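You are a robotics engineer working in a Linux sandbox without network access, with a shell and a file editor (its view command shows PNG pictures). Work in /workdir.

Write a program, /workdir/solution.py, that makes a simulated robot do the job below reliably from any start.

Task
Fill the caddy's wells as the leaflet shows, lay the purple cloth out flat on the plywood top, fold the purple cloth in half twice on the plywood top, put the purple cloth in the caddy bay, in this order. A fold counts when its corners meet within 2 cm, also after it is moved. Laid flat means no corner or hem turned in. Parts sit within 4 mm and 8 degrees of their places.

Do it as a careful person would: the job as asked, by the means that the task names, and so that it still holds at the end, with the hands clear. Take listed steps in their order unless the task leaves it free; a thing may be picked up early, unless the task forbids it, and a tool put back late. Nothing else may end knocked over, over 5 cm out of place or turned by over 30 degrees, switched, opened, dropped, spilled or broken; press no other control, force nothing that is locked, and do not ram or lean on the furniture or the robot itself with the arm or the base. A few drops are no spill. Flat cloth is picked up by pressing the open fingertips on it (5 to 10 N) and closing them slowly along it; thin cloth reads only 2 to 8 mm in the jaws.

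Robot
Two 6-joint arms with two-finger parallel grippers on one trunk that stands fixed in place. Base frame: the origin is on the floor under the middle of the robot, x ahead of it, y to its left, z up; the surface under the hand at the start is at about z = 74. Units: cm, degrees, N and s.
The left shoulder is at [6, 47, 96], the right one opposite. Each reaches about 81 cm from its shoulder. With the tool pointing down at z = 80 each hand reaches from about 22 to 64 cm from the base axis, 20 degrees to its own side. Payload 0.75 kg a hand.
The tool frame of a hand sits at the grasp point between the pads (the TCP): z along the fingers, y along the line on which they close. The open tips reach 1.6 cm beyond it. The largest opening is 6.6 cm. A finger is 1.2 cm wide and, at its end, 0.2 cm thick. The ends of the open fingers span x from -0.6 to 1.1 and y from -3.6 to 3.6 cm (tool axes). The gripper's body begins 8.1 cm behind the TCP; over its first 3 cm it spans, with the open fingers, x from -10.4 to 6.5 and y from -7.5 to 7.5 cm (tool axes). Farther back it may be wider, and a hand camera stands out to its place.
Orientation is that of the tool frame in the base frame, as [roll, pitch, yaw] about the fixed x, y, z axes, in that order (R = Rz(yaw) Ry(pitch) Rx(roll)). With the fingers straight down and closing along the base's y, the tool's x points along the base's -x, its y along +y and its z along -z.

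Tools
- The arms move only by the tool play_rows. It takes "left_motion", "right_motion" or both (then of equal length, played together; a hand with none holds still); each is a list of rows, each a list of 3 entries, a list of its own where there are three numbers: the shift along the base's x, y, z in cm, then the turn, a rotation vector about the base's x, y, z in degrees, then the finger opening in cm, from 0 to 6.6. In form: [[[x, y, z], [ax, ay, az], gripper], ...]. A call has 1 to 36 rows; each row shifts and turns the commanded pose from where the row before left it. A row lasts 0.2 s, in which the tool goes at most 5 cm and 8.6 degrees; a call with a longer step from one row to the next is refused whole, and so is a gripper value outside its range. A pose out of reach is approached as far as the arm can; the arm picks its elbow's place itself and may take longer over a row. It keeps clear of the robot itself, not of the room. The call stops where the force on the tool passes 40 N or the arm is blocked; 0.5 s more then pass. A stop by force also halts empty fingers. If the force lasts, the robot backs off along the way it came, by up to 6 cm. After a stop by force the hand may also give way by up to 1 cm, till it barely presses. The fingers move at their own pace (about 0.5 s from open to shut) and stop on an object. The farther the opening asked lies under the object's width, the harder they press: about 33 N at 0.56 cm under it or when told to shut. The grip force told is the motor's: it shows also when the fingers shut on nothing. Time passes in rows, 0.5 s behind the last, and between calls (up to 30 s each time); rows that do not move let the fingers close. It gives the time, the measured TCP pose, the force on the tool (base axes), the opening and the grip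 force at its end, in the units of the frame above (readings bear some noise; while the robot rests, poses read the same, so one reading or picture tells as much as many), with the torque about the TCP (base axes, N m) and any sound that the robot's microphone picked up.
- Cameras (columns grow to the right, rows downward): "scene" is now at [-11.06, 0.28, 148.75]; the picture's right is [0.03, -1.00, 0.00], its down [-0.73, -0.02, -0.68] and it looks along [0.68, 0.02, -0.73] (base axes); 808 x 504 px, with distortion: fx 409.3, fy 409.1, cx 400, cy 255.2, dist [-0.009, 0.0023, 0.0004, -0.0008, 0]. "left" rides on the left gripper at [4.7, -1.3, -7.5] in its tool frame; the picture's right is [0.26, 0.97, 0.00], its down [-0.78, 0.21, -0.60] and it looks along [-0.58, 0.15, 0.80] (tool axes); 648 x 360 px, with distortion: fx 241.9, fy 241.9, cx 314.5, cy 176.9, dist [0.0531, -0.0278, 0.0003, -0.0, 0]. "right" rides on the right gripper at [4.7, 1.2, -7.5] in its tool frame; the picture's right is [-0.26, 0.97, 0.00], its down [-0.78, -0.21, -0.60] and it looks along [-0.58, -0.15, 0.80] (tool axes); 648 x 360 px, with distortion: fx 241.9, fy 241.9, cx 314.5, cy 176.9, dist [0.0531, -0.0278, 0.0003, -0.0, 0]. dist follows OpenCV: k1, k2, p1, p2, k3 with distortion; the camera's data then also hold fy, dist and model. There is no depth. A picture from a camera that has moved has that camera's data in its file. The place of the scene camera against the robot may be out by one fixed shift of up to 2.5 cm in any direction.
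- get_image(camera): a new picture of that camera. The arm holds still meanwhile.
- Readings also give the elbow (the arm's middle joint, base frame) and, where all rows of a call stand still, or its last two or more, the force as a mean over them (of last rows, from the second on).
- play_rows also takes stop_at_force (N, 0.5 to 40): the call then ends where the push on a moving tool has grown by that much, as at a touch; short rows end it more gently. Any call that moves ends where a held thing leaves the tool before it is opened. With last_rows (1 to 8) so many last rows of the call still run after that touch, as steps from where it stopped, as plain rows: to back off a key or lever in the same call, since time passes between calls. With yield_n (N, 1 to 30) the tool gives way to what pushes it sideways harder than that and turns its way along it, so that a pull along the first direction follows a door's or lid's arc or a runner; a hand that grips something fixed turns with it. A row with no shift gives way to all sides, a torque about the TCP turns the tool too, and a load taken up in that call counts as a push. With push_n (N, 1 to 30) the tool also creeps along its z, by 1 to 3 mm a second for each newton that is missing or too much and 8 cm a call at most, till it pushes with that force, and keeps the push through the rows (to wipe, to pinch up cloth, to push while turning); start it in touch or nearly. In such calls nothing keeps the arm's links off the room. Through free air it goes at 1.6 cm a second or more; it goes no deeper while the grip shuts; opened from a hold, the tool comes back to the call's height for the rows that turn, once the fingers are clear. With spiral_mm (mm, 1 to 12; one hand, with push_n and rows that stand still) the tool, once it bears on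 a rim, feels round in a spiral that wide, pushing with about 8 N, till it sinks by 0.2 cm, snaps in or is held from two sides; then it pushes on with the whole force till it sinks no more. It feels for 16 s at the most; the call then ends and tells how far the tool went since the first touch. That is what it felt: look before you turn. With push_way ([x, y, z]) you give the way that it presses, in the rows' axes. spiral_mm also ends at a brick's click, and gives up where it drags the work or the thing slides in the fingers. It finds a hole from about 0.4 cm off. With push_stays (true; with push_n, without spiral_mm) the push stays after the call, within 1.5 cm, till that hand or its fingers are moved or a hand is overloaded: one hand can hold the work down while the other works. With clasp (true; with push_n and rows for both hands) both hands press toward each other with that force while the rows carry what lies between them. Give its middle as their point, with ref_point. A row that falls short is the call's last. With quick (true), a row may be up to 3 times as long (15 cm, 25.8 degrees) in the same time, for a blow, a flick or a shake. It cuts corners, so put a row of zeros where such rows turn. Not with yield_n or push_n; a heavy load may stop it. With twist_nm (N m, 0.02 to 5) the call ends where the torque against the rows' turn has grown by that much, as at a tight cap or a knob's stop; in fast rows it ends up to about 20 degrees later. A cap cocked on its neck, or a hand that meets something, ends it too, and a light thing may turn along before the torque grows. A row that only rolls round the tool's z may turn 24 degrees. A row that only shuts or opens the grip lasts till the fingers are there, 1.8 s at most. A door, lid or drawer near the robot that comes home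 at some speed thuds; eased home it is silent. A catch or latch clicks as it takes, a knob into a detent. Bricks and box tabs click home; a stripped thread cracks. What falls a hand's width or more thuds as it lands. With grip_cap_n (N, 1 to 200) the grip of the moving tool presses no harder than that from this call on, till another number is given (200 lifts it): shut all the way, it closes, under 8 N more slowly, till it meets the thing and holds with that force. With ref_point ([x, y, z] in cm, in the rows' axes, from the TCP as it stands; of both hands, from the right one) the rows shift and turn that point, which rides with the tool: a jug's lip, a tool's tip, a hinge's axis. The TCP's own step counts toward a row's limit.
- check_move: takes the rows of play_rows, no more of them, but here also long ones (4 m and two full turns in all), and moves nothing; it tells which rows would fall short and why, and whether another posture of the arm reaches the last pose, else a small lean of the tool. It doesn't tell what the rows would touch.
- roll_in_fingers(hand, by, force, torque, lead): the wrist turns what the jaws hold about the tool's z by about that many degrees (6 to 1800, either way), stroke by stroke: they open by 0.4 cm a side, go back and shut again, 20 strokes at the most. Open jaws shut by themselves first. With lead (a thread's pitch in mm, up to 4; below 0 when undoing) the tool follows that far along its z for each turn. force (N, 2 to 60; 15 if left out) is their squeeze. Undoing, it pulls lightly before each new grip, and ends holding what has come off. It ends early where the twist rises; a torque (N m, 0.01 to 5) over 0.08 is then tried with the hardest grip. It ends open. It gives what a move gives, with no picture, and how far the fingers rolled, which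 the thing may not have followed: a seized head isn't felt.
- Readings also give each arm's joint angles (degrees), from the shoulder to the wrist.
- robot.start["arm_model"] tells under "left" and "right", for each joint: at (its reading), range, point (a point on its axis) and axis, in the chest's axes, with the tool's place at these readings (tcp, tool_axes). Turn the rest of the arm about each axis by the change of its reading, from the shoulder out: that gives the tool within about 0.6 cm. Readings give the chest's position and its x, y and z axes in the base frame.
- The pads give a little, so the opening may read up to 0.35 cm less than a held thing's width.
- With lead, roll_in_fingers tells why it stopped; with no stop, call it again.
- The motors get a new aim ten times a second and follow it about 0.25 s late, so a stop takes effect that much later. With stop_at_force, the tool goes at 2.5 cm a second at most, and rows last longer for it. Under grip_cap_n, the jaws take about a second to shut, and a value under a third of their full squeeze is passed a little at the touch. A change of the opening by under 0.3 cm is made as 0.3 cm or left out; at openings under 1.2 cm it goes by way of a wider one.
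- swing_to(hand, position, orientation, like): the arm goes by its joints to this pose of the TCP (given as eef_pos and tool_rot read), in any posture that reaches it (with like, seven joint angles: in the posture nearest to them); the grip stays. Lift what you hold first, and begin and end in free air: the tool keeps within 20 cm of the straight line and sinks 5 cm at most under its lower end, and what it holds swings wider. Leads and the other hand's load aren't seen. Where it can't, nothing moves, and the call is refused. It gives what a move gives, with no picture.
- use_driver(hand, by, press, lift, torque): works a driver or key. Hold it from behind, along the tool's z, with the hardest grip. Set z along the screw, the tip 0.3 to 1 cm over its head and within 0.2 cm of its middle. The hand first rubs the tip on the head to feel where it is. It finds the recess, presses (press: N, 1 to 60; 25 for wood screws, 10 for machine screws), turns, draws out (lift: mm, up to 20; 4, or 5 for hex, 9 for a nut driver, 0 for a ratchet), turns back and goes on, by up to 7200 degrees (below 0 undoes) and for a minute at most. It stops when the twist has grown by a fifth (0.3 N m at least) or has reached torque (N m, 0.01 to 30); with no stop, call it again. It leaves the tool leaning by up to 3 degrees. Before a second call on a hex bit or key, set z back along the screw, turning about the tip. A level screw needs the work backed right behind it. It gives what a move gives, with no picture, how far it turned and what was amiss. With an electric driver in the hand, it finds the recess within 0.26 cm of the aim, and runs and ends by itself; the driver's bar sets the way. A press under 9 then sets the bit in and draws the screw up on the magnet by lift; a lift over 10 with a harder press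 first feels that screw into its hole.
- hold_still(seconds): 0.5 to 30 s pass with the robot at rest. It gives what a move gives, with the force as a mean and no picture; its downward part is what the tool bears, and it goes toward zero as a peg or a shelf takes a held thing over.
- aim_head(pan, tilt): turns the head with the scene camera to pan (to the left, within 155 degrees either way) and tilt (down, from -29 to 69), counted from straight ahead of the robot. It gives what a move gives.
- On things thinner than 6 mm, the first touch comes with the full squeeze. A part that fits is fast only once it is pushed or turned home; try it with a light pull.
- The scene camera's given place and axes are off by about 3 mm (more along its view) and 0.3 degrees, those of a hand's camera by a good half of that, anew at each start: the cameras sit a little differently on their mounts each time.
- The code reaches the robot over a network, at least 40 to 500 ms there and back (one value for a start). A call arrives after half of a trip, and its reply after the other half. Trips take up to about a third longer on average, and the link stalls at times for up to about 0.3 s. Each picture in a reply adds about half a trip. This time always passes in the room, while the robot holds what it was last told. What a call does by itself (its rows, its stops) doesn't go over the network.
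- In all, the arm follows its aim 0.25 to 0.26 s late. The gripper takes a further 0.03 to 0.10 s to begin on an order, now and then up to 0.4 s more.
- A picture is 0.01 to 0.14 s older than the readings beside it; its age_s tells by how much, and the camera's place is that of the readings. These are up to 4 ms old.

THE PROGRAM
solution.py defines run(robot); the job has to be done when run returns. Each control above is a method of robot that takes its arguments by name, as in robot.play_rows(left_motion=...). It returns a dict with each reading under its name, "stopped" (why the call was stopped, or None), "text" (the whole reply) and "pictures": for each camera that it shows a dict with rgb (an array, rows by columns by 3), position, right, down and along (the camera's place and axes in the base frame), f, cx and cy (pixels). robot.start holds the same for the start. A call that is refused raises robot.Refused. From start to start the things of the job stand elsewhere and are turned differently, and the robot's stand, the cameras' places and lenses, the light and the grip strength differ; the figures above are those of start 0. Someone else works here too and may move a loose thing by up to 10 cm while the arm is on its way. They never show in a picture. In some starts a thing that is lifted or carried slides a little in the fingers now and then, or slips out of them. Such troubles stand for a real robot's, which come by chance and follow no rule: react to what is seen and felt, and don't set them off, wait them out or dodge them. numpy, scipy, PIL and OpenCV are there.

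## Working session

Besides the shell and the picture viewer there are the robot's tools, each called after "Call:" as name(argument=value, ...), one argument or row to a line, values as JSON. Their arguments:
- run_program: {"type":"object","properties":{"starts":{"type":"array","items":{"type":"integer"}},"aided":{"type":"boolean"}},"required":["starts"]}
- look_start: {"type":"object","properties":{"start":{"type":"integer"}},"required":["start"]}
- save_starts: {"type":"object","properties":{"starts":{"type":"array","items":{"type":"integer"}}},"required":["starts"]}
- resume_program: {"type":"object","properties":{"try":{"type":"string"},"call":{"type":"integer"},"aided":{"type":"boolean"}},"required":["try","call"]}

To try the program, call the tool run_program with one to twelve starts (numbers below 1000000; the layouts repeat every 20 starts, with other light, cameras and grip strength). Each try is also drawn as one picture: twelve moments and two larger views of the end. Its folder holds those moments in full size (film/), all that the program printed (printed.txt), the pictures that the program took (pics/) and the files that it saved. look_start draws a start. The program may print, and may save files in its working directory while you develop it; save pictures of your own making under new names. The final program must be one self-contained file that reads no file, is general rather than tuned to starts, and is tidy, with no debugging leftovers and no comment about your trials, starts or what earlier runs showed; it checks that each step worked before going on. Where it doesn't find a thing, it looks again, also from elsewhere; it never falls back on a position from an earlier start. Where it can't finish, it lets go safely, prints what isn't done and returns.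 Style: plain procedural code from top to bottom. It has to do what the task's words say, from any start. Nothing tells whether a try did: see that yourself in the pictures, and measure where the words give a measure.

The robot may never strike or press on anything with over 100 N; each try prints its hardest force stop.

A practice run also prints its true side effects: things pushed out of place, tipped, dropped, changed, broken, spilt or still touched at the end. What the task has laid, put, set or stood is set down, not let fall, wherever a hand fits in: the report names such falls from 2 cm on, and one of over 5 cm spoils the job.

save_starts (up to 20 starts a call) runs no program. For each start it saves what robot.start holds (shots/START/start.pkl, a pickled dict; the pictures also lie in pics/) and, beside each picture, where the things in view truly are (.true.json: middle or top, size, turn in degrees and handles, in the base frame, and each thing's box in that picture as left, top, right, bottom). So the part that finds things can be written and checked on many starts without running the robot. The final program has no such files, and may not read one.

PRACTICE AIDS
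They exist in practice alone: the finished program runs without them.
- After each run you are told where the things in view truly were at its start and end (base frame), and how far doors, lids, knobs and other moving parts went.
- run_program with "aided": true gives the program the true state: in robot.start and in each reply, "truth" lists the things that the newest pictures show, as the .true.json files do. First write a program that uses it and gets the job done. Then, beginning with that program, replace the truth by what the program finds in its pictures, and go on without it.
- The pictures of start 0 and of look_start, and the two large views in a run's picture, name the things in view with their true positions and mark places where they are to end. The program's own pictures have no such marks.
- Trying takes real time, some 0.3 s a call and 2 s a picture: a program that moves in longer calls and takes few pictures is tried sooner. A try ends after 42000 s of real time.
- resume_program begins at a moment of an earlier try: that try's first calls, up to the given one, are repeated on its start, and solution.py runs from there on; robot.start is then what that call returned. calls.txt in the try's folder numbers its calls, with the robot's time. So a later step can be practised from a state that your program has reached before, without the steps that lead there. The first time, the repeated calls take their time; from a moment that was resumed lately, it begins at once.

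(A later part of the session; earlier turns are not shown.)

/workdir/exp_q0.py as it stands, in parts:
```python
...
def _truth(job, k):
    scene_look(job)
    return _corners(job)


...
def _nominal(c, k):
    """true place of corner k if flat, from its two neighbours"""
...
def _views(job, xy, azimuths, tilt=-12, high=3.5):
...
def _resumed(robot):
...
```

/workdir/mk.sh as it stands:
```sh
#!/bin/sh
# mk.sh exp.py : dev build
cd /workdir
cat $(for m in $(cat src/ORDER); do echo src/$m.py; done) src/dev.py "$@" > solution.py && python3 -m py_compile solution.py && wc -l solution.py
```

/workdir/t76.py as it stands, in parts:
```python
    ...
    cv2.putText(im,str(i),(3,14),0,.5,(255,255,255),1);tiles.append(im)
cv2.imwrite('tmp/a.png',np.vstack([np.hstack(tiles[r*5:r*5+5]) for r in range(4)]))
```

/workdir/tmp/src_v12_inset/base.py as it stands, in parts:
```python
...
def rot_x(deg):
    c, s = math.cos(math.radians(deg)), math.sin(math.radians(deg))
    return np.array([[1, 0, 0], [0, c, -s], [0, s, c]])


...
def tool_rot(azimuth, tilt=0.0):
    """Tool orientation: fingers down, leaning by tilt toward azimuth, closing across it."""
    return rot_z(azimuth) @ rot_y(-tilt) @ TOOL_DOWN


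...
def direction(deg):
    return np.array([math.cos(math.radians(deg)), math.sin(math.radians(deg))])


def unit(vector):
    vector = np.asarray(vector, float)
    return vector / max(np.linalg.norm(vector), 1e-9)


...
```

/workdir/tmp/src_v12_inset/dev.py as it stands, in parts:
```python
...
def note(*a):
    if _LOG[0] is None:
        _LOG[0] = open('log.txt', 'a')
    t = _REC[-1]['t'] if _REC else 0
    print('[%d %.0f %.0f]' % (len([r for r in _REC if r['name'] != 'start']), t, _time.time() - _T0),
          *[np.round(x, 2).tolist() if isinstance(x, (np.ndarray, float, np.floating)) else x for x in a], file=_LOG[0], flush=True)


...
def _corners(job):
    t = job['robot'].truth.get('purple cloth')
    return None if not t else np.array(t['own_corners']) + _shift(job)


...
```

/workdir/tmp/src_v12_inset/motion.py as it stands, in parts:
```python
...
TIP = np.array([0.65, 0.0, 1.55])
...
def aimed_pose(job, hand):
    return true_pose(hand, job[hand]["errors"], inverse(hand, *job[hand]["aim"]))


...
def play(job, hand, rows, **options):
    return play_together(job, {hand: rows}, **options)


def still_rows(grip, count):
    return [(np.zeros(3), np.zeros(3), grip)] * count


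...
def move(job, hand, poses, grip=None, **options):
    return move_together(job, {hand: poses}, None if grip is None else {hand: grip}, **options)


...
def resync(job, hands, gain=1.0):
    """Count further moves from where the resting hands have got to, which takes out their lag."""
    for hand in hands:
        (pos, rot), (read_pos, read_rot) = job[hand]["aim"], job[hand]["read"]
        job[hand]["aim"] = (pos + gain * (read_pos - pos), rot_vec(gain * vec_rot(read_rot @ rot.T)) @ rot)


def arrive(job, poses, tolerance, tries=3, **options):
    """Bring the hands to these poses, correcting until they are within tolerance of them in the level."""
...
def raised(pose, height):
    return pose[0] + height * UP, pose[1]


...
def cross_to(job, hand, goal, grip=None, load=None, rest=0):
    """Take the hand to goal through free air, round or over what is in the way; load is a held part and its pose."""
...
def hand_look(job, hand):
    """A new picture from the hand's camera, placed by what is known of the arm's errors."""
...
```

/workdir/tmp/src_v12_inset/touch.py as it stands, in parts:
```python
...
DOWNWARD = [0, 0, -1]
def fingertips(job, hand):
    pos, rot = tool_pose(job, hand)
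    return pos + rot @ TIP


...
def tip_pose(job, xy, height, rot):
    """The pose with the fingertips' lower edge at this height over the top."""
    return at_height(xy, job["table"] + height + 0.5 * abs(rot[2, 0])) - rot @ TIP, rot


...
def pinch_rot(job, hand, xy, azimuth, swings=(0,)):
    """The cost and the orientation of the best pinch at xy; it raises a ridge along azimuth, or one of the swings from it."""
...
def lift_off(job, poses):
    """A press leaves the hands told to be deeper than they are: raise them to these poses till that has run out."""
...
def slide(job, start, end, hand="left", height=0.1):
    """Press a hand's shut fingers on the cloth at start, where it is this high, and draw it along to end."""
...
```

```bash
cd /workdir; cut -c1-300 runs/038_start82/log.txt | grep -v sighting; ls runs/038_start82 runs/038_start82/pics; cat rv.py | head -40
```

```text
[6 463 674] caddy [40.29, -1.01, 74.0] -0.36 377 0.97
[33 516 718] STATE begin [[54.59, 48.69, 74.1], [25.69, 46.99, 75.6], [26.19, 17.99, 74.1], [54.19, 20.09, 75.9]] sides [29.0, 29.0, 28.1, 28.7] diag 41.82 39.19 tip [27.13, 58.22, 105.02] 6.61 [2.1, 1.3, -0.5]
[33 516 718] D [55.56, 19.31] 137.23
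[35 521 722] VIEW 47.23
[37 525 725] VIEW -42.77
[39 530 728] VIEW -132.77
[41 535 732] VIEW 0
[43 539 735] VIEW 60
[46 545 742] STATE low [[54.59, 48.69, 74.1], [25.69, 46.99, 75.6], [26.19, 17.99, 74.1], [54.09, 20.09, 75.9]] sides [29.0, 29.0, 28.0, 28.7] diag 41.82 39.12 tip [50.47, 24.36, 74.1] 0.0 [-10.9, 4.3, 4.3]
[49 548 752] STATE sweep 4 [[56.39, 47.19, 74.1], [27.59, 45.49, 75.9], [27.79, 16.69, 74.1], [56.39, 18.29, 75.7]] sides [28.9, 28.9, 28.7, 28.9] diag 41.81 39.61 tip [52.72, 22.39, 74.05] 0.0 [-15.9, 7.7, 3.4]
[52 551 761] STATE sweep 2.5 [[56.69, 46.89, 74.1], [27.89, 45.19, 75.8], [28.09, 16.39, 74.1], [56.59, 18.09, 75.7]] sides [28.9, 28.9, 28.6, 28.8] diag 41.81 39.47 tip [53.79, 21.39, 74.08] 0.0 [-16.3, 8.0, 2.5]
[55 554 768] STATE sweep 1.2 [[56.69, 46.89, 74.1], [27.89, 45.19, 75.8], [28.09, 16.39, 74.1], [56.49, 18.19, 75.9]] sides [28.9, 28.9, 28.5, 28.8] diag 41.81 39.33 tip [54.76, 20.49, 74.09] 0.0 [-18.8, 9.3, 2.5]
[58 558 785] STATE pressed [[57.09, 46.69, 74.1], [28.39, 44.79, 75.9], [28.69, 15.99, 74.1], [57.09, 17.79, 75.9]] sides [28.8, 28.9, 28.5, 29.0] diag 41.82 39.4 tip [55.4, 20.17, 73.98] 0.0 [-8.7, 4.3, 16.0]
[60 561 792] STATE after [[57.09, 46.69, 74.1], [28.39, 44.79, 75.9], [28.69, 15.99, 74.1], [56.89, 17.99, 75.9]] sides [28.8, 28.9, 28.3, 28.8] diag 41.82 39.12 tip [54.89, 20.47, 78.4] 0.0 [3.0, -1.1, -7.9]
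[62 563 794] VIEW 47.23
runs/038_start82:
calls.txt
film
film.png
job.pkl
log.txt
pics
printed.txt
rec.pkl
solution.py

runs/038_start82/pics:
241_left.json
241_left.png
242_right.json
242_right.png
245_scene.json
245_scene.png
247_left.json
247_left.png
249_left.json
249_left.png
251_left.json
251_left.png
253_left.json
253_left.png
255_left.json
255_left.png
257_left.json
257_left.png
261_right.json
261_right.png
263_right.json
263_right.png
265_right.json
265_right.png
267_right.json
267_right.png
269_right.json
269_right.png
271_right.json
271_right.png
274_scene.json
274_scene.png
276_left.json
276_left.png
278_left.json
278_left.png
280_left.json
280_left.png
282_left.json
282_left.png
284_left.json
284_left.png
288_scene.json
288_scene.png
290_left.json
290_left.png
291_scene.json
291_scene.png
293_left.json
293_left.png
294_scene.json
294_scene.png
296_left.json
296_left.png
297_scene.json
297_scene.png
299_left.json
299_left.png
300_scene.json
300_scene.png
302_scene.json
302_scene.png
304_left.json
304_left.png
# rv.py cols scale RUNDIR:rec[@x0,y0,x1,y1] ... : raw pictures of given records
from dev0 import *
cols,sc=int(sys.argv[1]),float(sys.argv[2]);out=[];C={}
for a in sys.argv[3:]:
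    a,*crop=a.split('@');d,ii=a.split(':')
    R=C.setdefault(d,None) or recs('runs/'+d,False);C[d]=R
    for i in ii.split(','):
        for c,p in R[int(i)]['reply']['pictures'].items():
            im=getrgb(p)['rgb']
            if crop: x0,y0,x1,y1=map(int,crop[0].split(','));im=im[y0:y1,x0:x1]
            im=cv2.resize(im,None,fx=sc,fy=sc,interpolation=cv2.INTER_CUBIC);im=np.clip(im*(170/max(np.percentile(im.mean(2),90),1)),0,255).astype(np.uint8)
            cv2.putText(im,'%s/%s %s'%(d[9:],i,c),(3,12),0,.45,(255,255,0),1);out.append(im)
grid(out,cols)
```

```bash
cd /workdir; cat > pm.py <<'EOF'
# pm.py cols scale RUN crop|- glob... : montage of a run's pictures, brightened
import sys,glob,cv2,numpy as np
cols,sc,run,crop=int(sys.argv[1]),float(sys.argv[2]),sys.argv[3],sys.argv[4]
out=[]
for g in sys.argv[5:]:
    for f in sorted(glob.glob('runs/%s/pics/%s.png'%(run,g))):
        im=cv2.imread(f)
        if crop!='-': x0,y0,x1,y1=map(int,crop.split(','));im=im[y0:y1,x0:x1]
        im=cv2.resize(im,None,fx=sc,fy=sc,interpolation=cv2.INTER_CUBIC);im=np.clip(im*(175/max(np.percentile(im.mean(2),90),1)),0,255).astype(np.uint8)
        cv2.putText(im,f.split('/')[-1][:-4],(3,12),0,.45,(0,255,255),1);out.append(im)
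h=max(i.shape[0] for i in out);w=max(i.shape[1] for i in out)
out=[np.pad(i,((0,h-i.shape[0]),(0,w-i.shape[1]),(0,0))) for i in out]+[np.zeros((h,w,3),np.uint8)]*(-len(out)%cols)
cv2.imwrite('tmp/a.png',np.vstack([np.hstack(out[r:r+cols]) for r in range(0,len(out),cols)]))
EOF
python3 pm.py 3 1.3 038_start82 120,30,520,300 276_left 278_left 280_left 282_left 284_left 290_left 293_left 299_left 304_left
```

```text
(no output)
```

View /workdir/tmp/a.png

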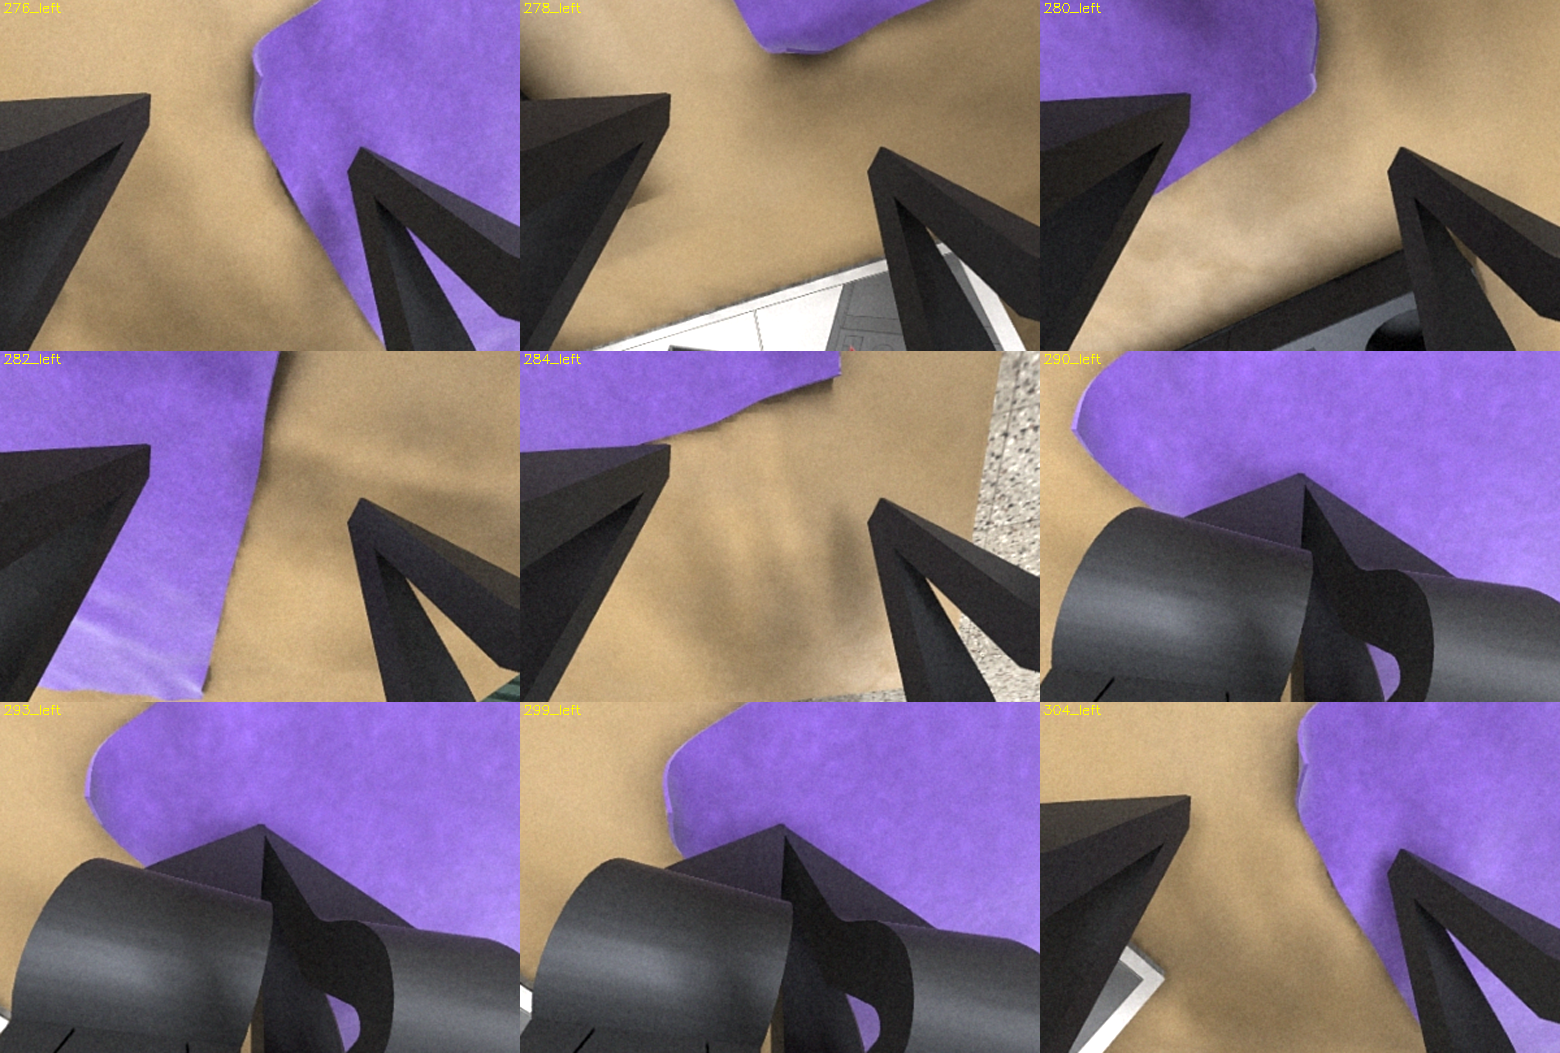

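```bash
cd /workdir; python3 - <<'EOF'
import base64
open('tmp/res82.py','w').write("\n_JOB = %r\n"%base64.b64encode(open('runs/038_start82/job.pkl','rb').read()).decode())
EOF
cat > exp_q2.py <<'EOF'


def _local(job, tag, k):
    c = _truth(job, 0)
    corner, inward = _nominal(c, k)
    note('CORNER', tag, 'ABCD'[k], c[k], 'inward %.2f high %.2f' % ((c[k, :2] - corner) @ direction(inward), c[k, 2] - 74.1), 'heading', inward,
         'tip', fingertips(job, 'left'), 'from corner %.2f' % ((fingertips(job, 'left')[:2] - corner) @ direction(inward)), job['left']['opening'], job['left']['force'])
    return corner, inward


def _edge_curl(job, x, edge, lean, gap, w0, w1):
    rot = rot_x(-lean) @ tool_rot(0)
    across = rot[:, 1]

    def pose(outer_y, inner_high, w):
        centre = np.array([x, outer_y - w / 2 * across[1], job['table'] + inner_high + w / 2 * across[2]])
        return centre - rot @ TIP, rot
    cross_to(job, 'left', pose(edge - 3, 7, w0), w0, rest=2)
    resync(job, ['left'])
    move(job, 'left', [pose(edge - 3, 3, w0), pose(edge - 2, 1.4, w0)], step=1.5)
    arrive(job, {'left': pose(edge + gap, 1.2, w0)}, 0.15, 3, step=1.0)
    hand_look(job, 'left')
    move(job, 'left', [pose(edge + gap, 0.2, w0)], step=0.5)
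    play(job, 'left', still_rows(w0, 5), push_n=6, push_way=DOWNWARD)
    hand_look(job, 'left')
    _local(job, 'pressed', 1)
    for a, b in ((w0, (w0 + w1) / 2), ((w0 + w1) / 2, w1)):
        rows = [(-across * (b - a) / 8, np.zeros(3), g) for g in np.linspace(a, b, 5)[1:]]
        play(job, 'left', rows + still_rows(b, 1), push_n=6, push_way=DOWNWARD)
        hand_look(job, 'left')
        _local(job, 'opened %.1f outer y %.2f' % (b, fingertips(job, 'left')[1] + across[1] * b / 2 - edge), 1)
    p = aimed_pose(job, 'left')
    move(job, 'left', [raised(p, 3), raised(p, 8)], rest=2)
    resync(job, ['left'])


def run(robot):
    job = _resumed(robot)
    corner, inward = _local(job, 'begin', 3)
    way = direction(inward)
    rot = pinch_rot(job, 'left', corner + 3 * way, inward + 90, (0, 180))[1]
    at = lambda far, high: tip_pose(job, corner + way * far, high, rot)
    cross_to(job, 'left', at(5, 6), 0, rest=2)
    resync(job, ['left'])
    move(job, 'left', [at(5, 2), at(5, 0.65)], step=1.5, rest=2)
    for far in (2.3, 1.2, 0.3):
        move(job, 'left', [at(far, 0.55)], step=0.6, rest=2)
        _local(job, 'swept %s' % far, 3)
        play(job, 'left', still_rows(0, 6), push_n=10, push_way=DOWNWARD)
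        hand_look(job, 'left')
        corner, _ = _local(job, 'pressed', 3)
        lift_off(job, {'left': at(far, 0.55)})
    move(job, 'left', [at(0.3, 3), at(0.3, 6)], rest=2)
    _local(job, 'after', 3)
    _views(job, corner + 2 * way, (inward - 90,))

    edge = 75 + job['shift'][1]
    corner, inward = _local(job, 'begin', 1)
    slide(job, corner + 6.5 * direction(inward), np.array([40, edge - 8.0]))
    corner, inward = _local(job, 'slid', 1)
    start = corner + 6.5 * direction(inward)
    slide(job, start, start + [0, edge + 4.5 - corner[1]])
    corner, inward = _local(job, 'slid', 1)
    x = corner[0] + (corner[1] - edge) * direction(inward)[0] / -direction(inward)[1]
    _edge_curl(job, x, edge, 18, 0.4, 2.0, 6.6)
    _local(job, 'curled', 1)
    c = _corners(job)
    start = c[3, :2] + 4 * unit(c[1, :2] - c[3, :2])
    slide(job, start, start + [0, -10])
    corner, inward = _local(job, 'back', 1)
    _local(job, 'back', 3)
    _views(job, corner, (0,))
EOF
./mk.sh tmp/res82.py exp_q0.py exp_q2.py
```

```text
3071 solution.py
```

Call:
resume_program(
  try="037_start82",
  call=200,
  aided=true,
)

```text
start 82: the program ran to its end; ended at 544 s after 61 calls; force stops 1, the hardest at 52 N; side effects: none; picture: runs/039_start82/film.png
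truly, at the start (base frame, cm): wax tin middle [60.1, -22.1, 76.4], turned 41.0 degrees; pocket lube can middle [63.3, -10.5, 79.6], turned -146.0 degrees; tyre sealant bottle middle [37.9, -22.1, 78.6], turned 34.0 degrees; chrome polish bottle middle [51.4, -28.2, 78.9], turned 168.0 degrees; visor spray bottle middle [44.4, -35.3, 79.0], turned 24.0 degrees; touch-up paint bottle middle [33.4, -30.0, 77.4], turned -111.0 degrees; spare bulb case middle [28.4, -26.4, 76.9], turned 8.0 degrees; purple cloth middle [45.5, 37.0, 76.0], its own corners [[40.5, 36.5, 74.1], [46.9, 29.7, 74.1], [47.5, 31.3, 77.4], [48.8, 49.8, 74.1]], 23% lying open; plywood top top [56.0, 10.0, 74.0], turned -90.0 degrees; caddy bay top [34.6, 0.0, 74.4], turned -90.0 degrees; care kit caddy middle [41.0, 0.0, 75.5], turned -90.0 degrees
truly, at the end (base frame, cm): wax tin middle [60.1, -22.1, 76.4], turned 41.0 degrees; pocket lube can middle [63.3, -10.5, 79.6], turned -146.0 degrees; tyre sealant bottle middle [37.9, -22.1, 78.6], turned 34.0 degrees; chrome polish bottle middle [51.4, -28.2, 78.9], turned 168.0 degrees; visor spray bottle middle [44.4, -35.3, 79.0], turned 24.0 degrees; touch-up paint bottle middle [33.4, -30.0, 77.4], turned -111.0 degrees; spare bulb case middle [28.4, -26.4, 76.9], turned 8.0 degrees; purple cloth middle [43.7, 48.7, 74.1], its own corners [[64.6, 50.2, 74.1], [42.4, 69.4, 74.6], [22.9, 47.5, 74.1], [44.7, 29.5, 75.9]], 100% lying open; plywood top top [56.0, 10.0, 74.0], turned -90.0 degrees; caddy bay top [34.6, 0.0, 74.4], turned -90.0 degrees
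```

```bash
cd /workdir; cut -c1-260 runs/039_start82/log.txt; python3 pm.py 4 1.0 039_start82 120,20,520,300 '*_left'
```

```text
[2 459 4] CORNER begin D [54.9, 21.1, 75.9] inward 1.54 high 1.80 heading 137.23 tip [31.27, 57.79, 101.77] from corner 43.80 0.0 [0.6, -0.1, -5.9]
[6 468 13] CORNER swept 2.3 D [54.19, 20.09, 75.9] inward 1.54 high 1.80 heading 137.23 tip [54.41, 22.13, 74.47] from corner 2.76 0.0 [-16.3, 7.3, 3.0]
[9 471 20] CORNER pressed D [54.59, 20.09, 75.9] inward 1.24 high 1.80 heading 137.23 tip [54.75, 21.91, 74.02] from corner 2.36 0.0 [-11.9, 5.3, 13.6]
[10 473 24] lifted [[0.4, 0.5, -0.5]]
[12 475 31] CORNER swept 1.2 D [54.09, 18.29, 75.9] inward 1.40 high 1.80 heading 133.35 tip [54.32, 19.98, 74.1] from corner 2.46 0.0 [-17.4, 9.2, 4.9]
[15 478 39] CORNER pressed D [54.29, 18.09, 75.9] inward 1.33 high 1.80 heading 133.35 tip [54.57, 19.78, 74.01] from corner 2.36 0.0 [-14.6, 8.2, 14.2]
[16 480 44] lifted [[0.1, 0.2, -0.5]]
[18 482 49] CORNER swept 0.3 D [53.99, 15.29, 75.9] inward 1.36 high 1.80 heading 128.4 tip [54.39, 16.91, 74.09] from corner 2.38 0.0 [-18.9, 10.8, 3.7]
[21 484 57] CORNER pressed D [54.29, 15.09, 75.9] inward 1.32 high 1.80 heading 128.7 tip [54.6, 16.66, 74.0] from corner 2.35 0.0 [-16.0, 9.3, 13.0]
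[22 487 62] lifted [[-0.1, 0.1, -0.5]]
[24 488 66] CORNER after D [53.99, 12.29, 75.9] inward 1.55 high 1.80 heading 125.25 tip [54.07, 13.63, 79.29] from corner 2.59 0.0 [-0.9, 0.2, -6.3]
[26 491 68] VIEW 47.23
[27 491 69] CORNER begin B [31.59, 44.39, 75.8] inward 0.70 high 1.70 heading -54.75 tip [54.07, 16.07, 76.8] from corner 36.81 6.61 [6.9, -3.0, 3.9]
[29 496 74] STOPPED ['left'] stopped in row 4 (left hand): the force on the tool passed its limit at 52 N (the readings [(array([35. , 39.1, 75.8]), array([ 0.4, -0.9,  0.9]))]
[30 501 86] slid [0.58, -0.38, 0.32]
[32 502 91] CORNER slid B [40.79, 71.39, 75.2] inward 0.75 high 1.10 heading -85.75 tip [40.37, 65.95, 82.56] from corner 6.15 0.0 [-0.5, 0.4, -7.3]
[35 509 104] slid [0.9, -0.41, 0.31]
[37 511 110] CORNER slid B [41.59, 77.49, 73.7] inward 0.37 high -0.40 heading -86.98 tip [41.68, 72.02, 82.33] from corner 5.85 0.0 [0.1, -0.2, -7.1]
[40 517 117] arrive [[-0.09, 0.11, 0.13]]
[45 521 128] CORNER pressed B [41.49, 77.09, 72.2] inward 0.72 high -1.90 heading -86.99 tip [41.89, 73.55, 73.95] from corner 4.28 2.03 [-6.9, -4.4, 10.2]
[48 524 137] CORNER opened 4.3 outer y 0.88 B [41.59, 75.59, 71.2] inward 2.22 high -2.90 heading -86.99 tip [42.0, 72.83, 73.61] from corner 5.00 4.26 [4.7, 6.5, 2.7]
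[51 528 145] CORNER opened 6.6 outer y 1.58 B [40.49, 76.09, 74.1] inward 1.66 high 0.00 heading -86.99 tip [42.17, 72.43, 73.25] from corner 5.41 6.58 [6.1, 8.8, 10.1]
[53 530 151] CORNER curled B [41.19, 76.99, 73.3] inward 0.80 high -0.80 heading -86.99 tip [41.92, 71.18, 79.66] from corner 6.65 6.55 [0.8, 1.0, -7.7]
[56 538 166] slid [0.32, 0.26, 0.14]
[58 540 171] CORNER back B [41.69, 68.39, 74.6] inward 0.09 high 0.50 heading -86.3 tip [42.93, 31.92, 82.4] from corner 36.57 0.0 [-1.2, -0.2, -6.9]
[59 540 171] CORNER back D [43.99, 28.49, 75.9] inward 1.31 high 1.80 heading 93.7 tip [42.93, 31.92, 82.4] from corner 4.80 0.0 [-1.2, -0.2, -6.9]
[61 544 175] VIEW 0
```

View /workdir/tmp/a.png

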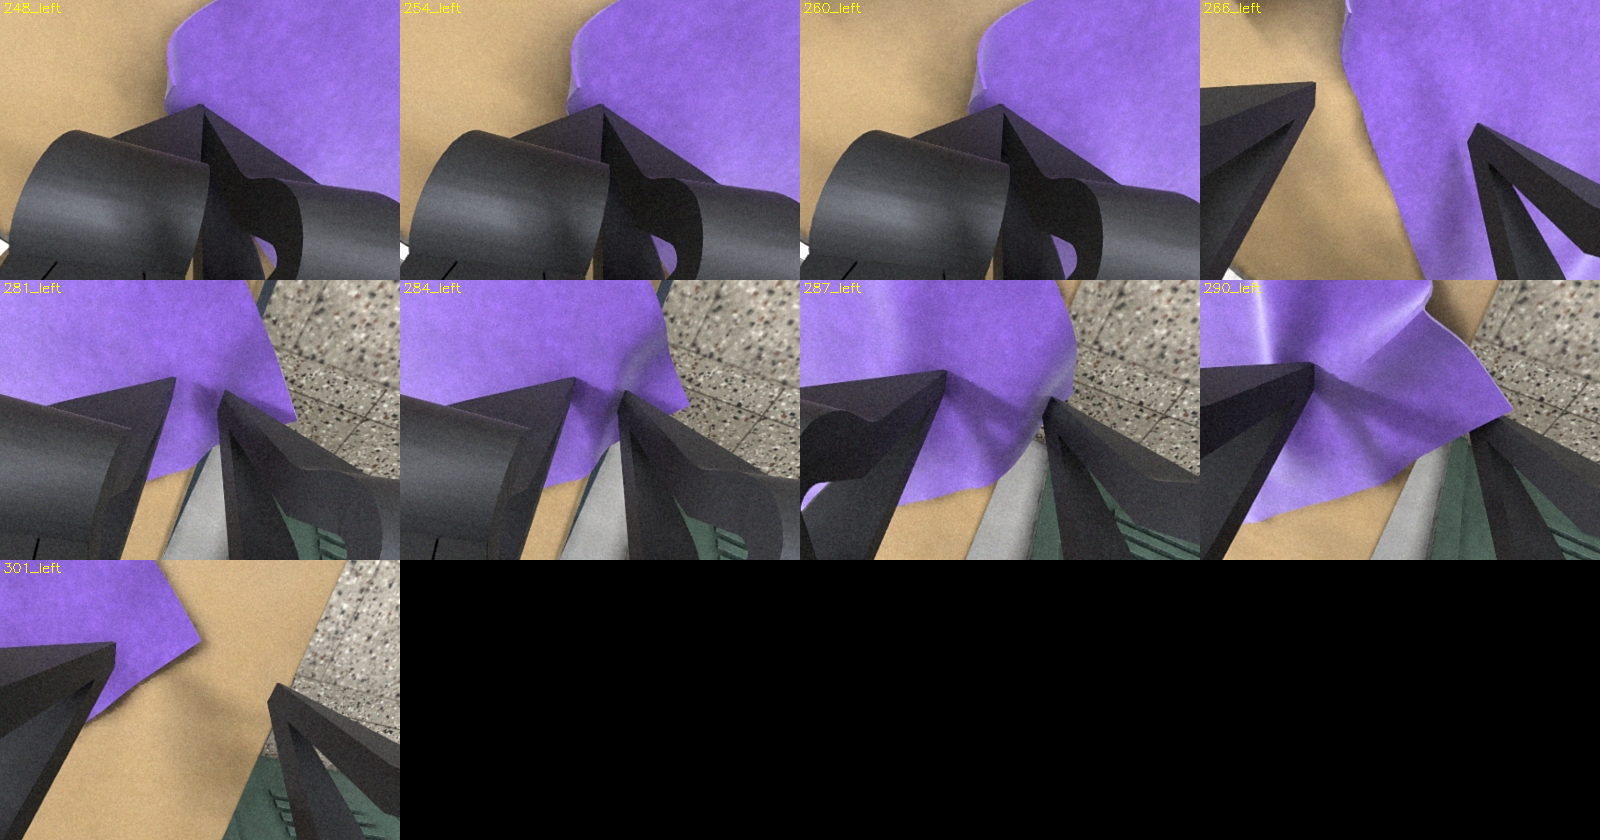

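```bash
cd /workdir
grep -h " edge " runs/03[016]_start*/log.txt | awk '{print $5}' | sort -n | uniq -c | tr '\n' ' '; sed -n 60,189p src/base.py; cat src/camera.py | sed -n 1,75p
```

```text
      3 -0.3       1 -0.2       7 -0.1       6 0.0       5 0.1       2 0.2       3 0.3       8 0.4       4 0.6       3 0.7       7 0.8       1 1.0       1 1.3     vector = np.asarray(vector, float)
    return vector / max(np.linalg.norm(vector), 1e-9)


def at_height(xy, z):
    return np.array([xy[0], xy[1], z], float)


def turned(points, deg):
    return np.asarray(points, float) @ rot_z(deg)[:2, :2].T


def box_corners(middle, yaw, size):
    return middle + turned(np.array([[1, 1], [-1, 1], [-1, -1], [1, -1]]) * np.asarray(size) / 2, yaw)


def lattice(*ranges):
    """All combinations of the given coordinates, one point to a row."""
    return np.stack(np.meshgrid(*ranges, indexing="ij"), -1).reshape(-1, len(ranges)).astype(float)


def box_distance(points, low, high):
    """Signed distance from points to the box between two corners."""
    gaps = np.maximum(np.subtract(low, points), np.subtract(points, high))
    return np.linalg.norm(np.maximum(gaps, 0), axis=-1) + np.minimum(gaps.max(-1), 0)


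# -------------------------------------------------------------- kinematics

SHOULDER = {"left": np.array([6.0, 47.0, 96.0]), "right": np.array([6.0, -47.0, 96.0])}
UPPER_ARM, FOREARM, HAND_LENGTH, ELBOW_OFFSET = 30.594, 30.0, 20.0, 11.31
JOINT_LOW = np.array([-100.0, -70.0, 33.0, -115.0, 14.0, -168.0])
JOINT_HIGH = np.array([100.0, 66.0, 165.0, 115.0, 120.0, 168.0])
TOOL_IN_WRIST = np.array([[0.0, 0.0, 1.0], [0.0, 1.0, 0.0], [-1.0, 0.0, 0.0]])


def arm_points(hand, q):
    """Elbow, wrist, TCP and tool orientation for the six joint angles."""
    waist = rot_z(q[0])
    elbow = waist @ rot_y(q[1] + ELBOW_OFFSET)[:, 2] * UPPER_ARM
    forearm = waist @ rot_y(q[1] + q[2] - 90)
    wrist = elbow + forearm[:, 0] * FOREARM
    rot = forearm @ rot_x(q[3]) @ rot_y(q[4]) @ rot_x(q[5]) @ TOOL_IN_WRIST
    points = np.array([elbow, wrist, wrist + rot[:, 2] * HAND_LENGTH])
    if hand == "left":
        points, rot = points @ MIRROR, MIRROR @ rot @ MIRROR
    return points + SHOULDER[hand], rot


def forward(hand, q):
    points, rot = arm_points(hand, q)
    return points[2], rot


def inverse(hand, pos, rot):
    """Joint angles of the elbow-up, wrist-bent-down posture; out of reach, the arm comes out straight."""
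    wrist = pos - rot[:, 2] * HAND_LENGTH - SHOULDER[hand]
    if hand == "left":
        wrist, rot = MIRROR @ wrist, MIRROR @ rot @ MIRROR
    reach = math.sqrt(wrist @ wrist)
    waist = heading(wrist)
    rise = math.degrees(math.asin(wrist[2] / reach))
    reach = min(max(reach, 2.0), UPPER_ARM + FOREARM - 1e-6)
    at_shoulder = math.degrees(math.acos((UPPER_ARM ** 2 + reach ** 2 - FOREARM ** 2) / (2 * UPPER_ARM * reach)))
    at_wrist = math.degrees(math.acos((FOREARM ** 2 + reach ** 2 - UPPER_ARM ** 2) / (2 * FOREARM * reach)))
    shoulder = 90 - rise - at_shoulder - ELBOW_OFFSET
    dip = at_wrist - rise
    m = (rot_z(waist) @ rot_y(dip)).T @ rot @ TOOL_IN_WRIST.T
    return np.array([waist, shoulder, dip + 90 - shoulder,
                     math.degrees(math.atan2(m[1, 0], -m[2, 0])),
                     math.degrees(math.acos(min(1.0, max(-1.0, m[0, 0])))),
                     math.degrees(math.atan2(m[0, 1], m[0, 2]))])


def reading(reply, hand):
    """TCP position and orientation as the motors read them."""
    rot = Rotation.from_euler("xyz", reply[hand + "_tool_rot"], degrees=True).as_matrix()
    return np.array(reply[hand + "_eef_pos"], float), rot


def joint_margin(q):
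    """Degrees left to the nearest bound of the joints' comfortable range."""
    return float(min(np.min(q - JOINT_LOW), np.min(JOINT_HIGH - q)))


# An arm's errors: six joint zeros, shift and lean of its foot, three link lengths, shift and turn of its camera.
ERROR_SPREAD = np.array([0.9, 0.5, 0.5, 2.5, 2.5, 2.5, 1.5, 1.5, 0.5, 0.35, 0.35,
                         0.15, 0.15, 0.12, 0.1, 0.1, 0.1, 0.15, 0.15, 0.15])


def true_pose(hand, errors, q):
    """Where the tool truly is when the motors read the joint angles q."""
    (elbow, wrist, tcp), rot = arm_points(hand, q + errors[:6])
    foot = SHOULDER[hand]
    tcp = tcp + errors[11] * (elbow - foot) / UPPER_ARM + errors[12] * (wrist - elbow) / FOREARM + errors[13] * rot[:, 2]
    lean = rot_x(errors[9]) @ rot_y(errors[10])
    return foot + lean @ (tcp - foot) + errors[6:9], lean @ rot


def joints_for(hand, errors, pos, rot):
    """The joint readings at which the tool truly has this pose."""
    lean = rot_x(errors[9]) @ rot_y(errors[10])
    rot = lean.T @ rot
    pos = SHOULDER[hand] + lean.T @ (pos - errors[6:9] - SHOULDER[hand]) - errors[13] * rot[:, 2]
    (elbow, wrist, _), _ = arm_points(hand, inverse(hand, pos, rot))
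    pos = pos - errors[11] * (elbow - SHOULDER[hand]) / UPPER_ARM - errors[12] * (wrist - elbow) / FOREARM
    return inverse(hand, pos, rot) - errors[:6]


def true_camera(hand, errors, q, mount):
    """True place and axes of the hand's camera."""
    pos, rot = true_pose(hand, errors, q)
    return pos + rot @ (mount[0] + errors[14:17]), mount[1] @ (rot @ rot_vec(errors[17:20])).T


def fit_errors(hand, errors, mount, sightings):
    """The arm's errors that best explain where its camera was found to be."""
    def misses(values):
        parts = [values / ERROR_SPREAD]
        for q, pos, axes, weight in sightings:
            cam_pos, cam_axes = true_camera(hand, values, q, mount)
            turn = np.degrees(cv2.Rodrigues(cam_axes.T @ axes)[0].ravel())
            parts.append(weight @ np.r_[cam_pos - pos, turn])
        return np.concatenate(parts)

    for _ in range(3):
        now = misses(errors)
        slopes = np.stack([(misses(errors + 1e-4 * e) - now) / 1e-4 for e in np.eye(len(errors))], 1)
        errors = errors - np.linalg.lstsq(slopes, now, rcond=None)[0]
    return errors, np.linalg.norm(misses(errors)[len(errors):].reshape(-1, 6), axis=1)


# ----------------------------------------------------------------- cameras

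def camera_of(picture):
    """The picture with its camera's place and axes as arrays."""
    axes = np.array([picture["right"], picture["down"], picture["along"]], float)
    u, _, vt = np.linalg.svd(axes)
    return {"rgb": picture["rgb"], "pos": np.array(picture["position"], float), "axes": u @ vt,
            "f": np.array([picture["f"], picture.get("fy", picture["f"])], float),
            "centre": np.array([picture["cx"], picture["cy"]], float),
            "dist": np.array(picture.get("dist", np.zeros(5)), float)}


def distort(cam, x, y):
    k1, k2, p1, p2, k3 = cam["dist"]
    r2 = np.minimum(x * x + y * y, 2.6)
    gain = 1 + r2 * (k1 + r2 * (k2 + r2 * k3))
    return (x * gain + 2 * p1 * x * y + p2 * (r2 + 2 * x * x),
            y * gain + p1 * (r2 + 2 * y * y) + 2 * p2 * x * y)


def project(cam, points):
    local = (np.asarray(points, float) - cam["pos"]) @ cam["axes"].T
    depth = np.maximum(local[..., 2], 0.3)
    return np.stack(distort(cam, local[..., 0] / depth, local[..., 1] / depth), -1) * cam["f"] + cam["centre"]


def rays(cam, pixels):
    seen = (np.asarray(pixels, float) - cam["centre"]) / cam["f"]
    x, y = seen[..., 0], seen[..., 1]
    for _ in range(8):
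        dx, dy = distort(cam, x, y)
        x, y = x + seen[..., 0] - dx, y + seen[..., 1] - dy
    return np.stack([x, y, np.ones_like(x)], -1) @ cam["axes"]


def on_plane(cam, pixels, z):
    """Where the pixels' rays meet the level plane at height z."""
    way = rays(cam, pixels)
    return cam["pos"] + way * ((z - cam["pos"][2]) / np.minimum(way[..., 2], -1e-3))[..., None]


def sample(image, pixels):
    pixels = np.asarray(pixels, np.float32)
    flat = pixels.reshape(-1, 2)
    padded = np.zeros((-(-len(flat) // 1024) * 1024, 2), np.float32)
    padded[:len(flat)] = flat
    values = cv2.remap(image, padded.reshape(-1, 1024, 2), None, cv2.INTER_LINEAR, borderMode=cv2.BORDER_REPLICATE)
    return values.reshape((-1,) + image.shape[2:])[:len(flat)].reshape(pixels.shape[:-1] + image.shape[2:])


def in_picture(cam, pixels, margin=2):
    rows, cols = cam["rgb"].shape[:2]
    u, v = pixels[..., 0], pixels[..., 1]
    return (u >= margin) & (u <= cols - 1 - margin) & (v >= margin) & (v <= rows - 1 - margin)


def moved(cam, change):
    """The camera shifted (cm) and turned about its own place (degrees)."""
    return dict(cam, pos=cam["pos"] + change[:3], axes=cam["axes"] @ rot_vec(change[3:]).T)


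FINGER_SHAPES = ([(0.0, -0.2, 1.75), (1.3, -0.2, 1.75), (0.0, 0.3, 1.75), (1.3, 0.3, 1.75), (2.5, 0.2, -4.0),
                  (2.5, 2.2, -4.0), (-0.5, -0.1, -4.0), (-0.5, 2.2, -4.0)],
                 [(2.5, 0.2, -3.9), (2.5, 2.6, -3.9), (-0.5, -0.1, -3.9), (-0.5, 2.6, -3.9), (3.1, 0.2, -4.9),
                  (3.1, 2.8, -4.9), (2.9, 0.2, -6.3), (2.9, 2.8, -6.3), (-1.5, -0.1, -7.5), (-1.5, 2.8, -7.5)])


def blot(mask, cam, corners, grow=0):
    """Mark in mask what the convex body with these corners covers."""
    corners = np.asarray(corners, float)
    depth = (corners - cam["pos"]) @ cam["axes"][2]
    if depth.max() < 0.3:
        return
```

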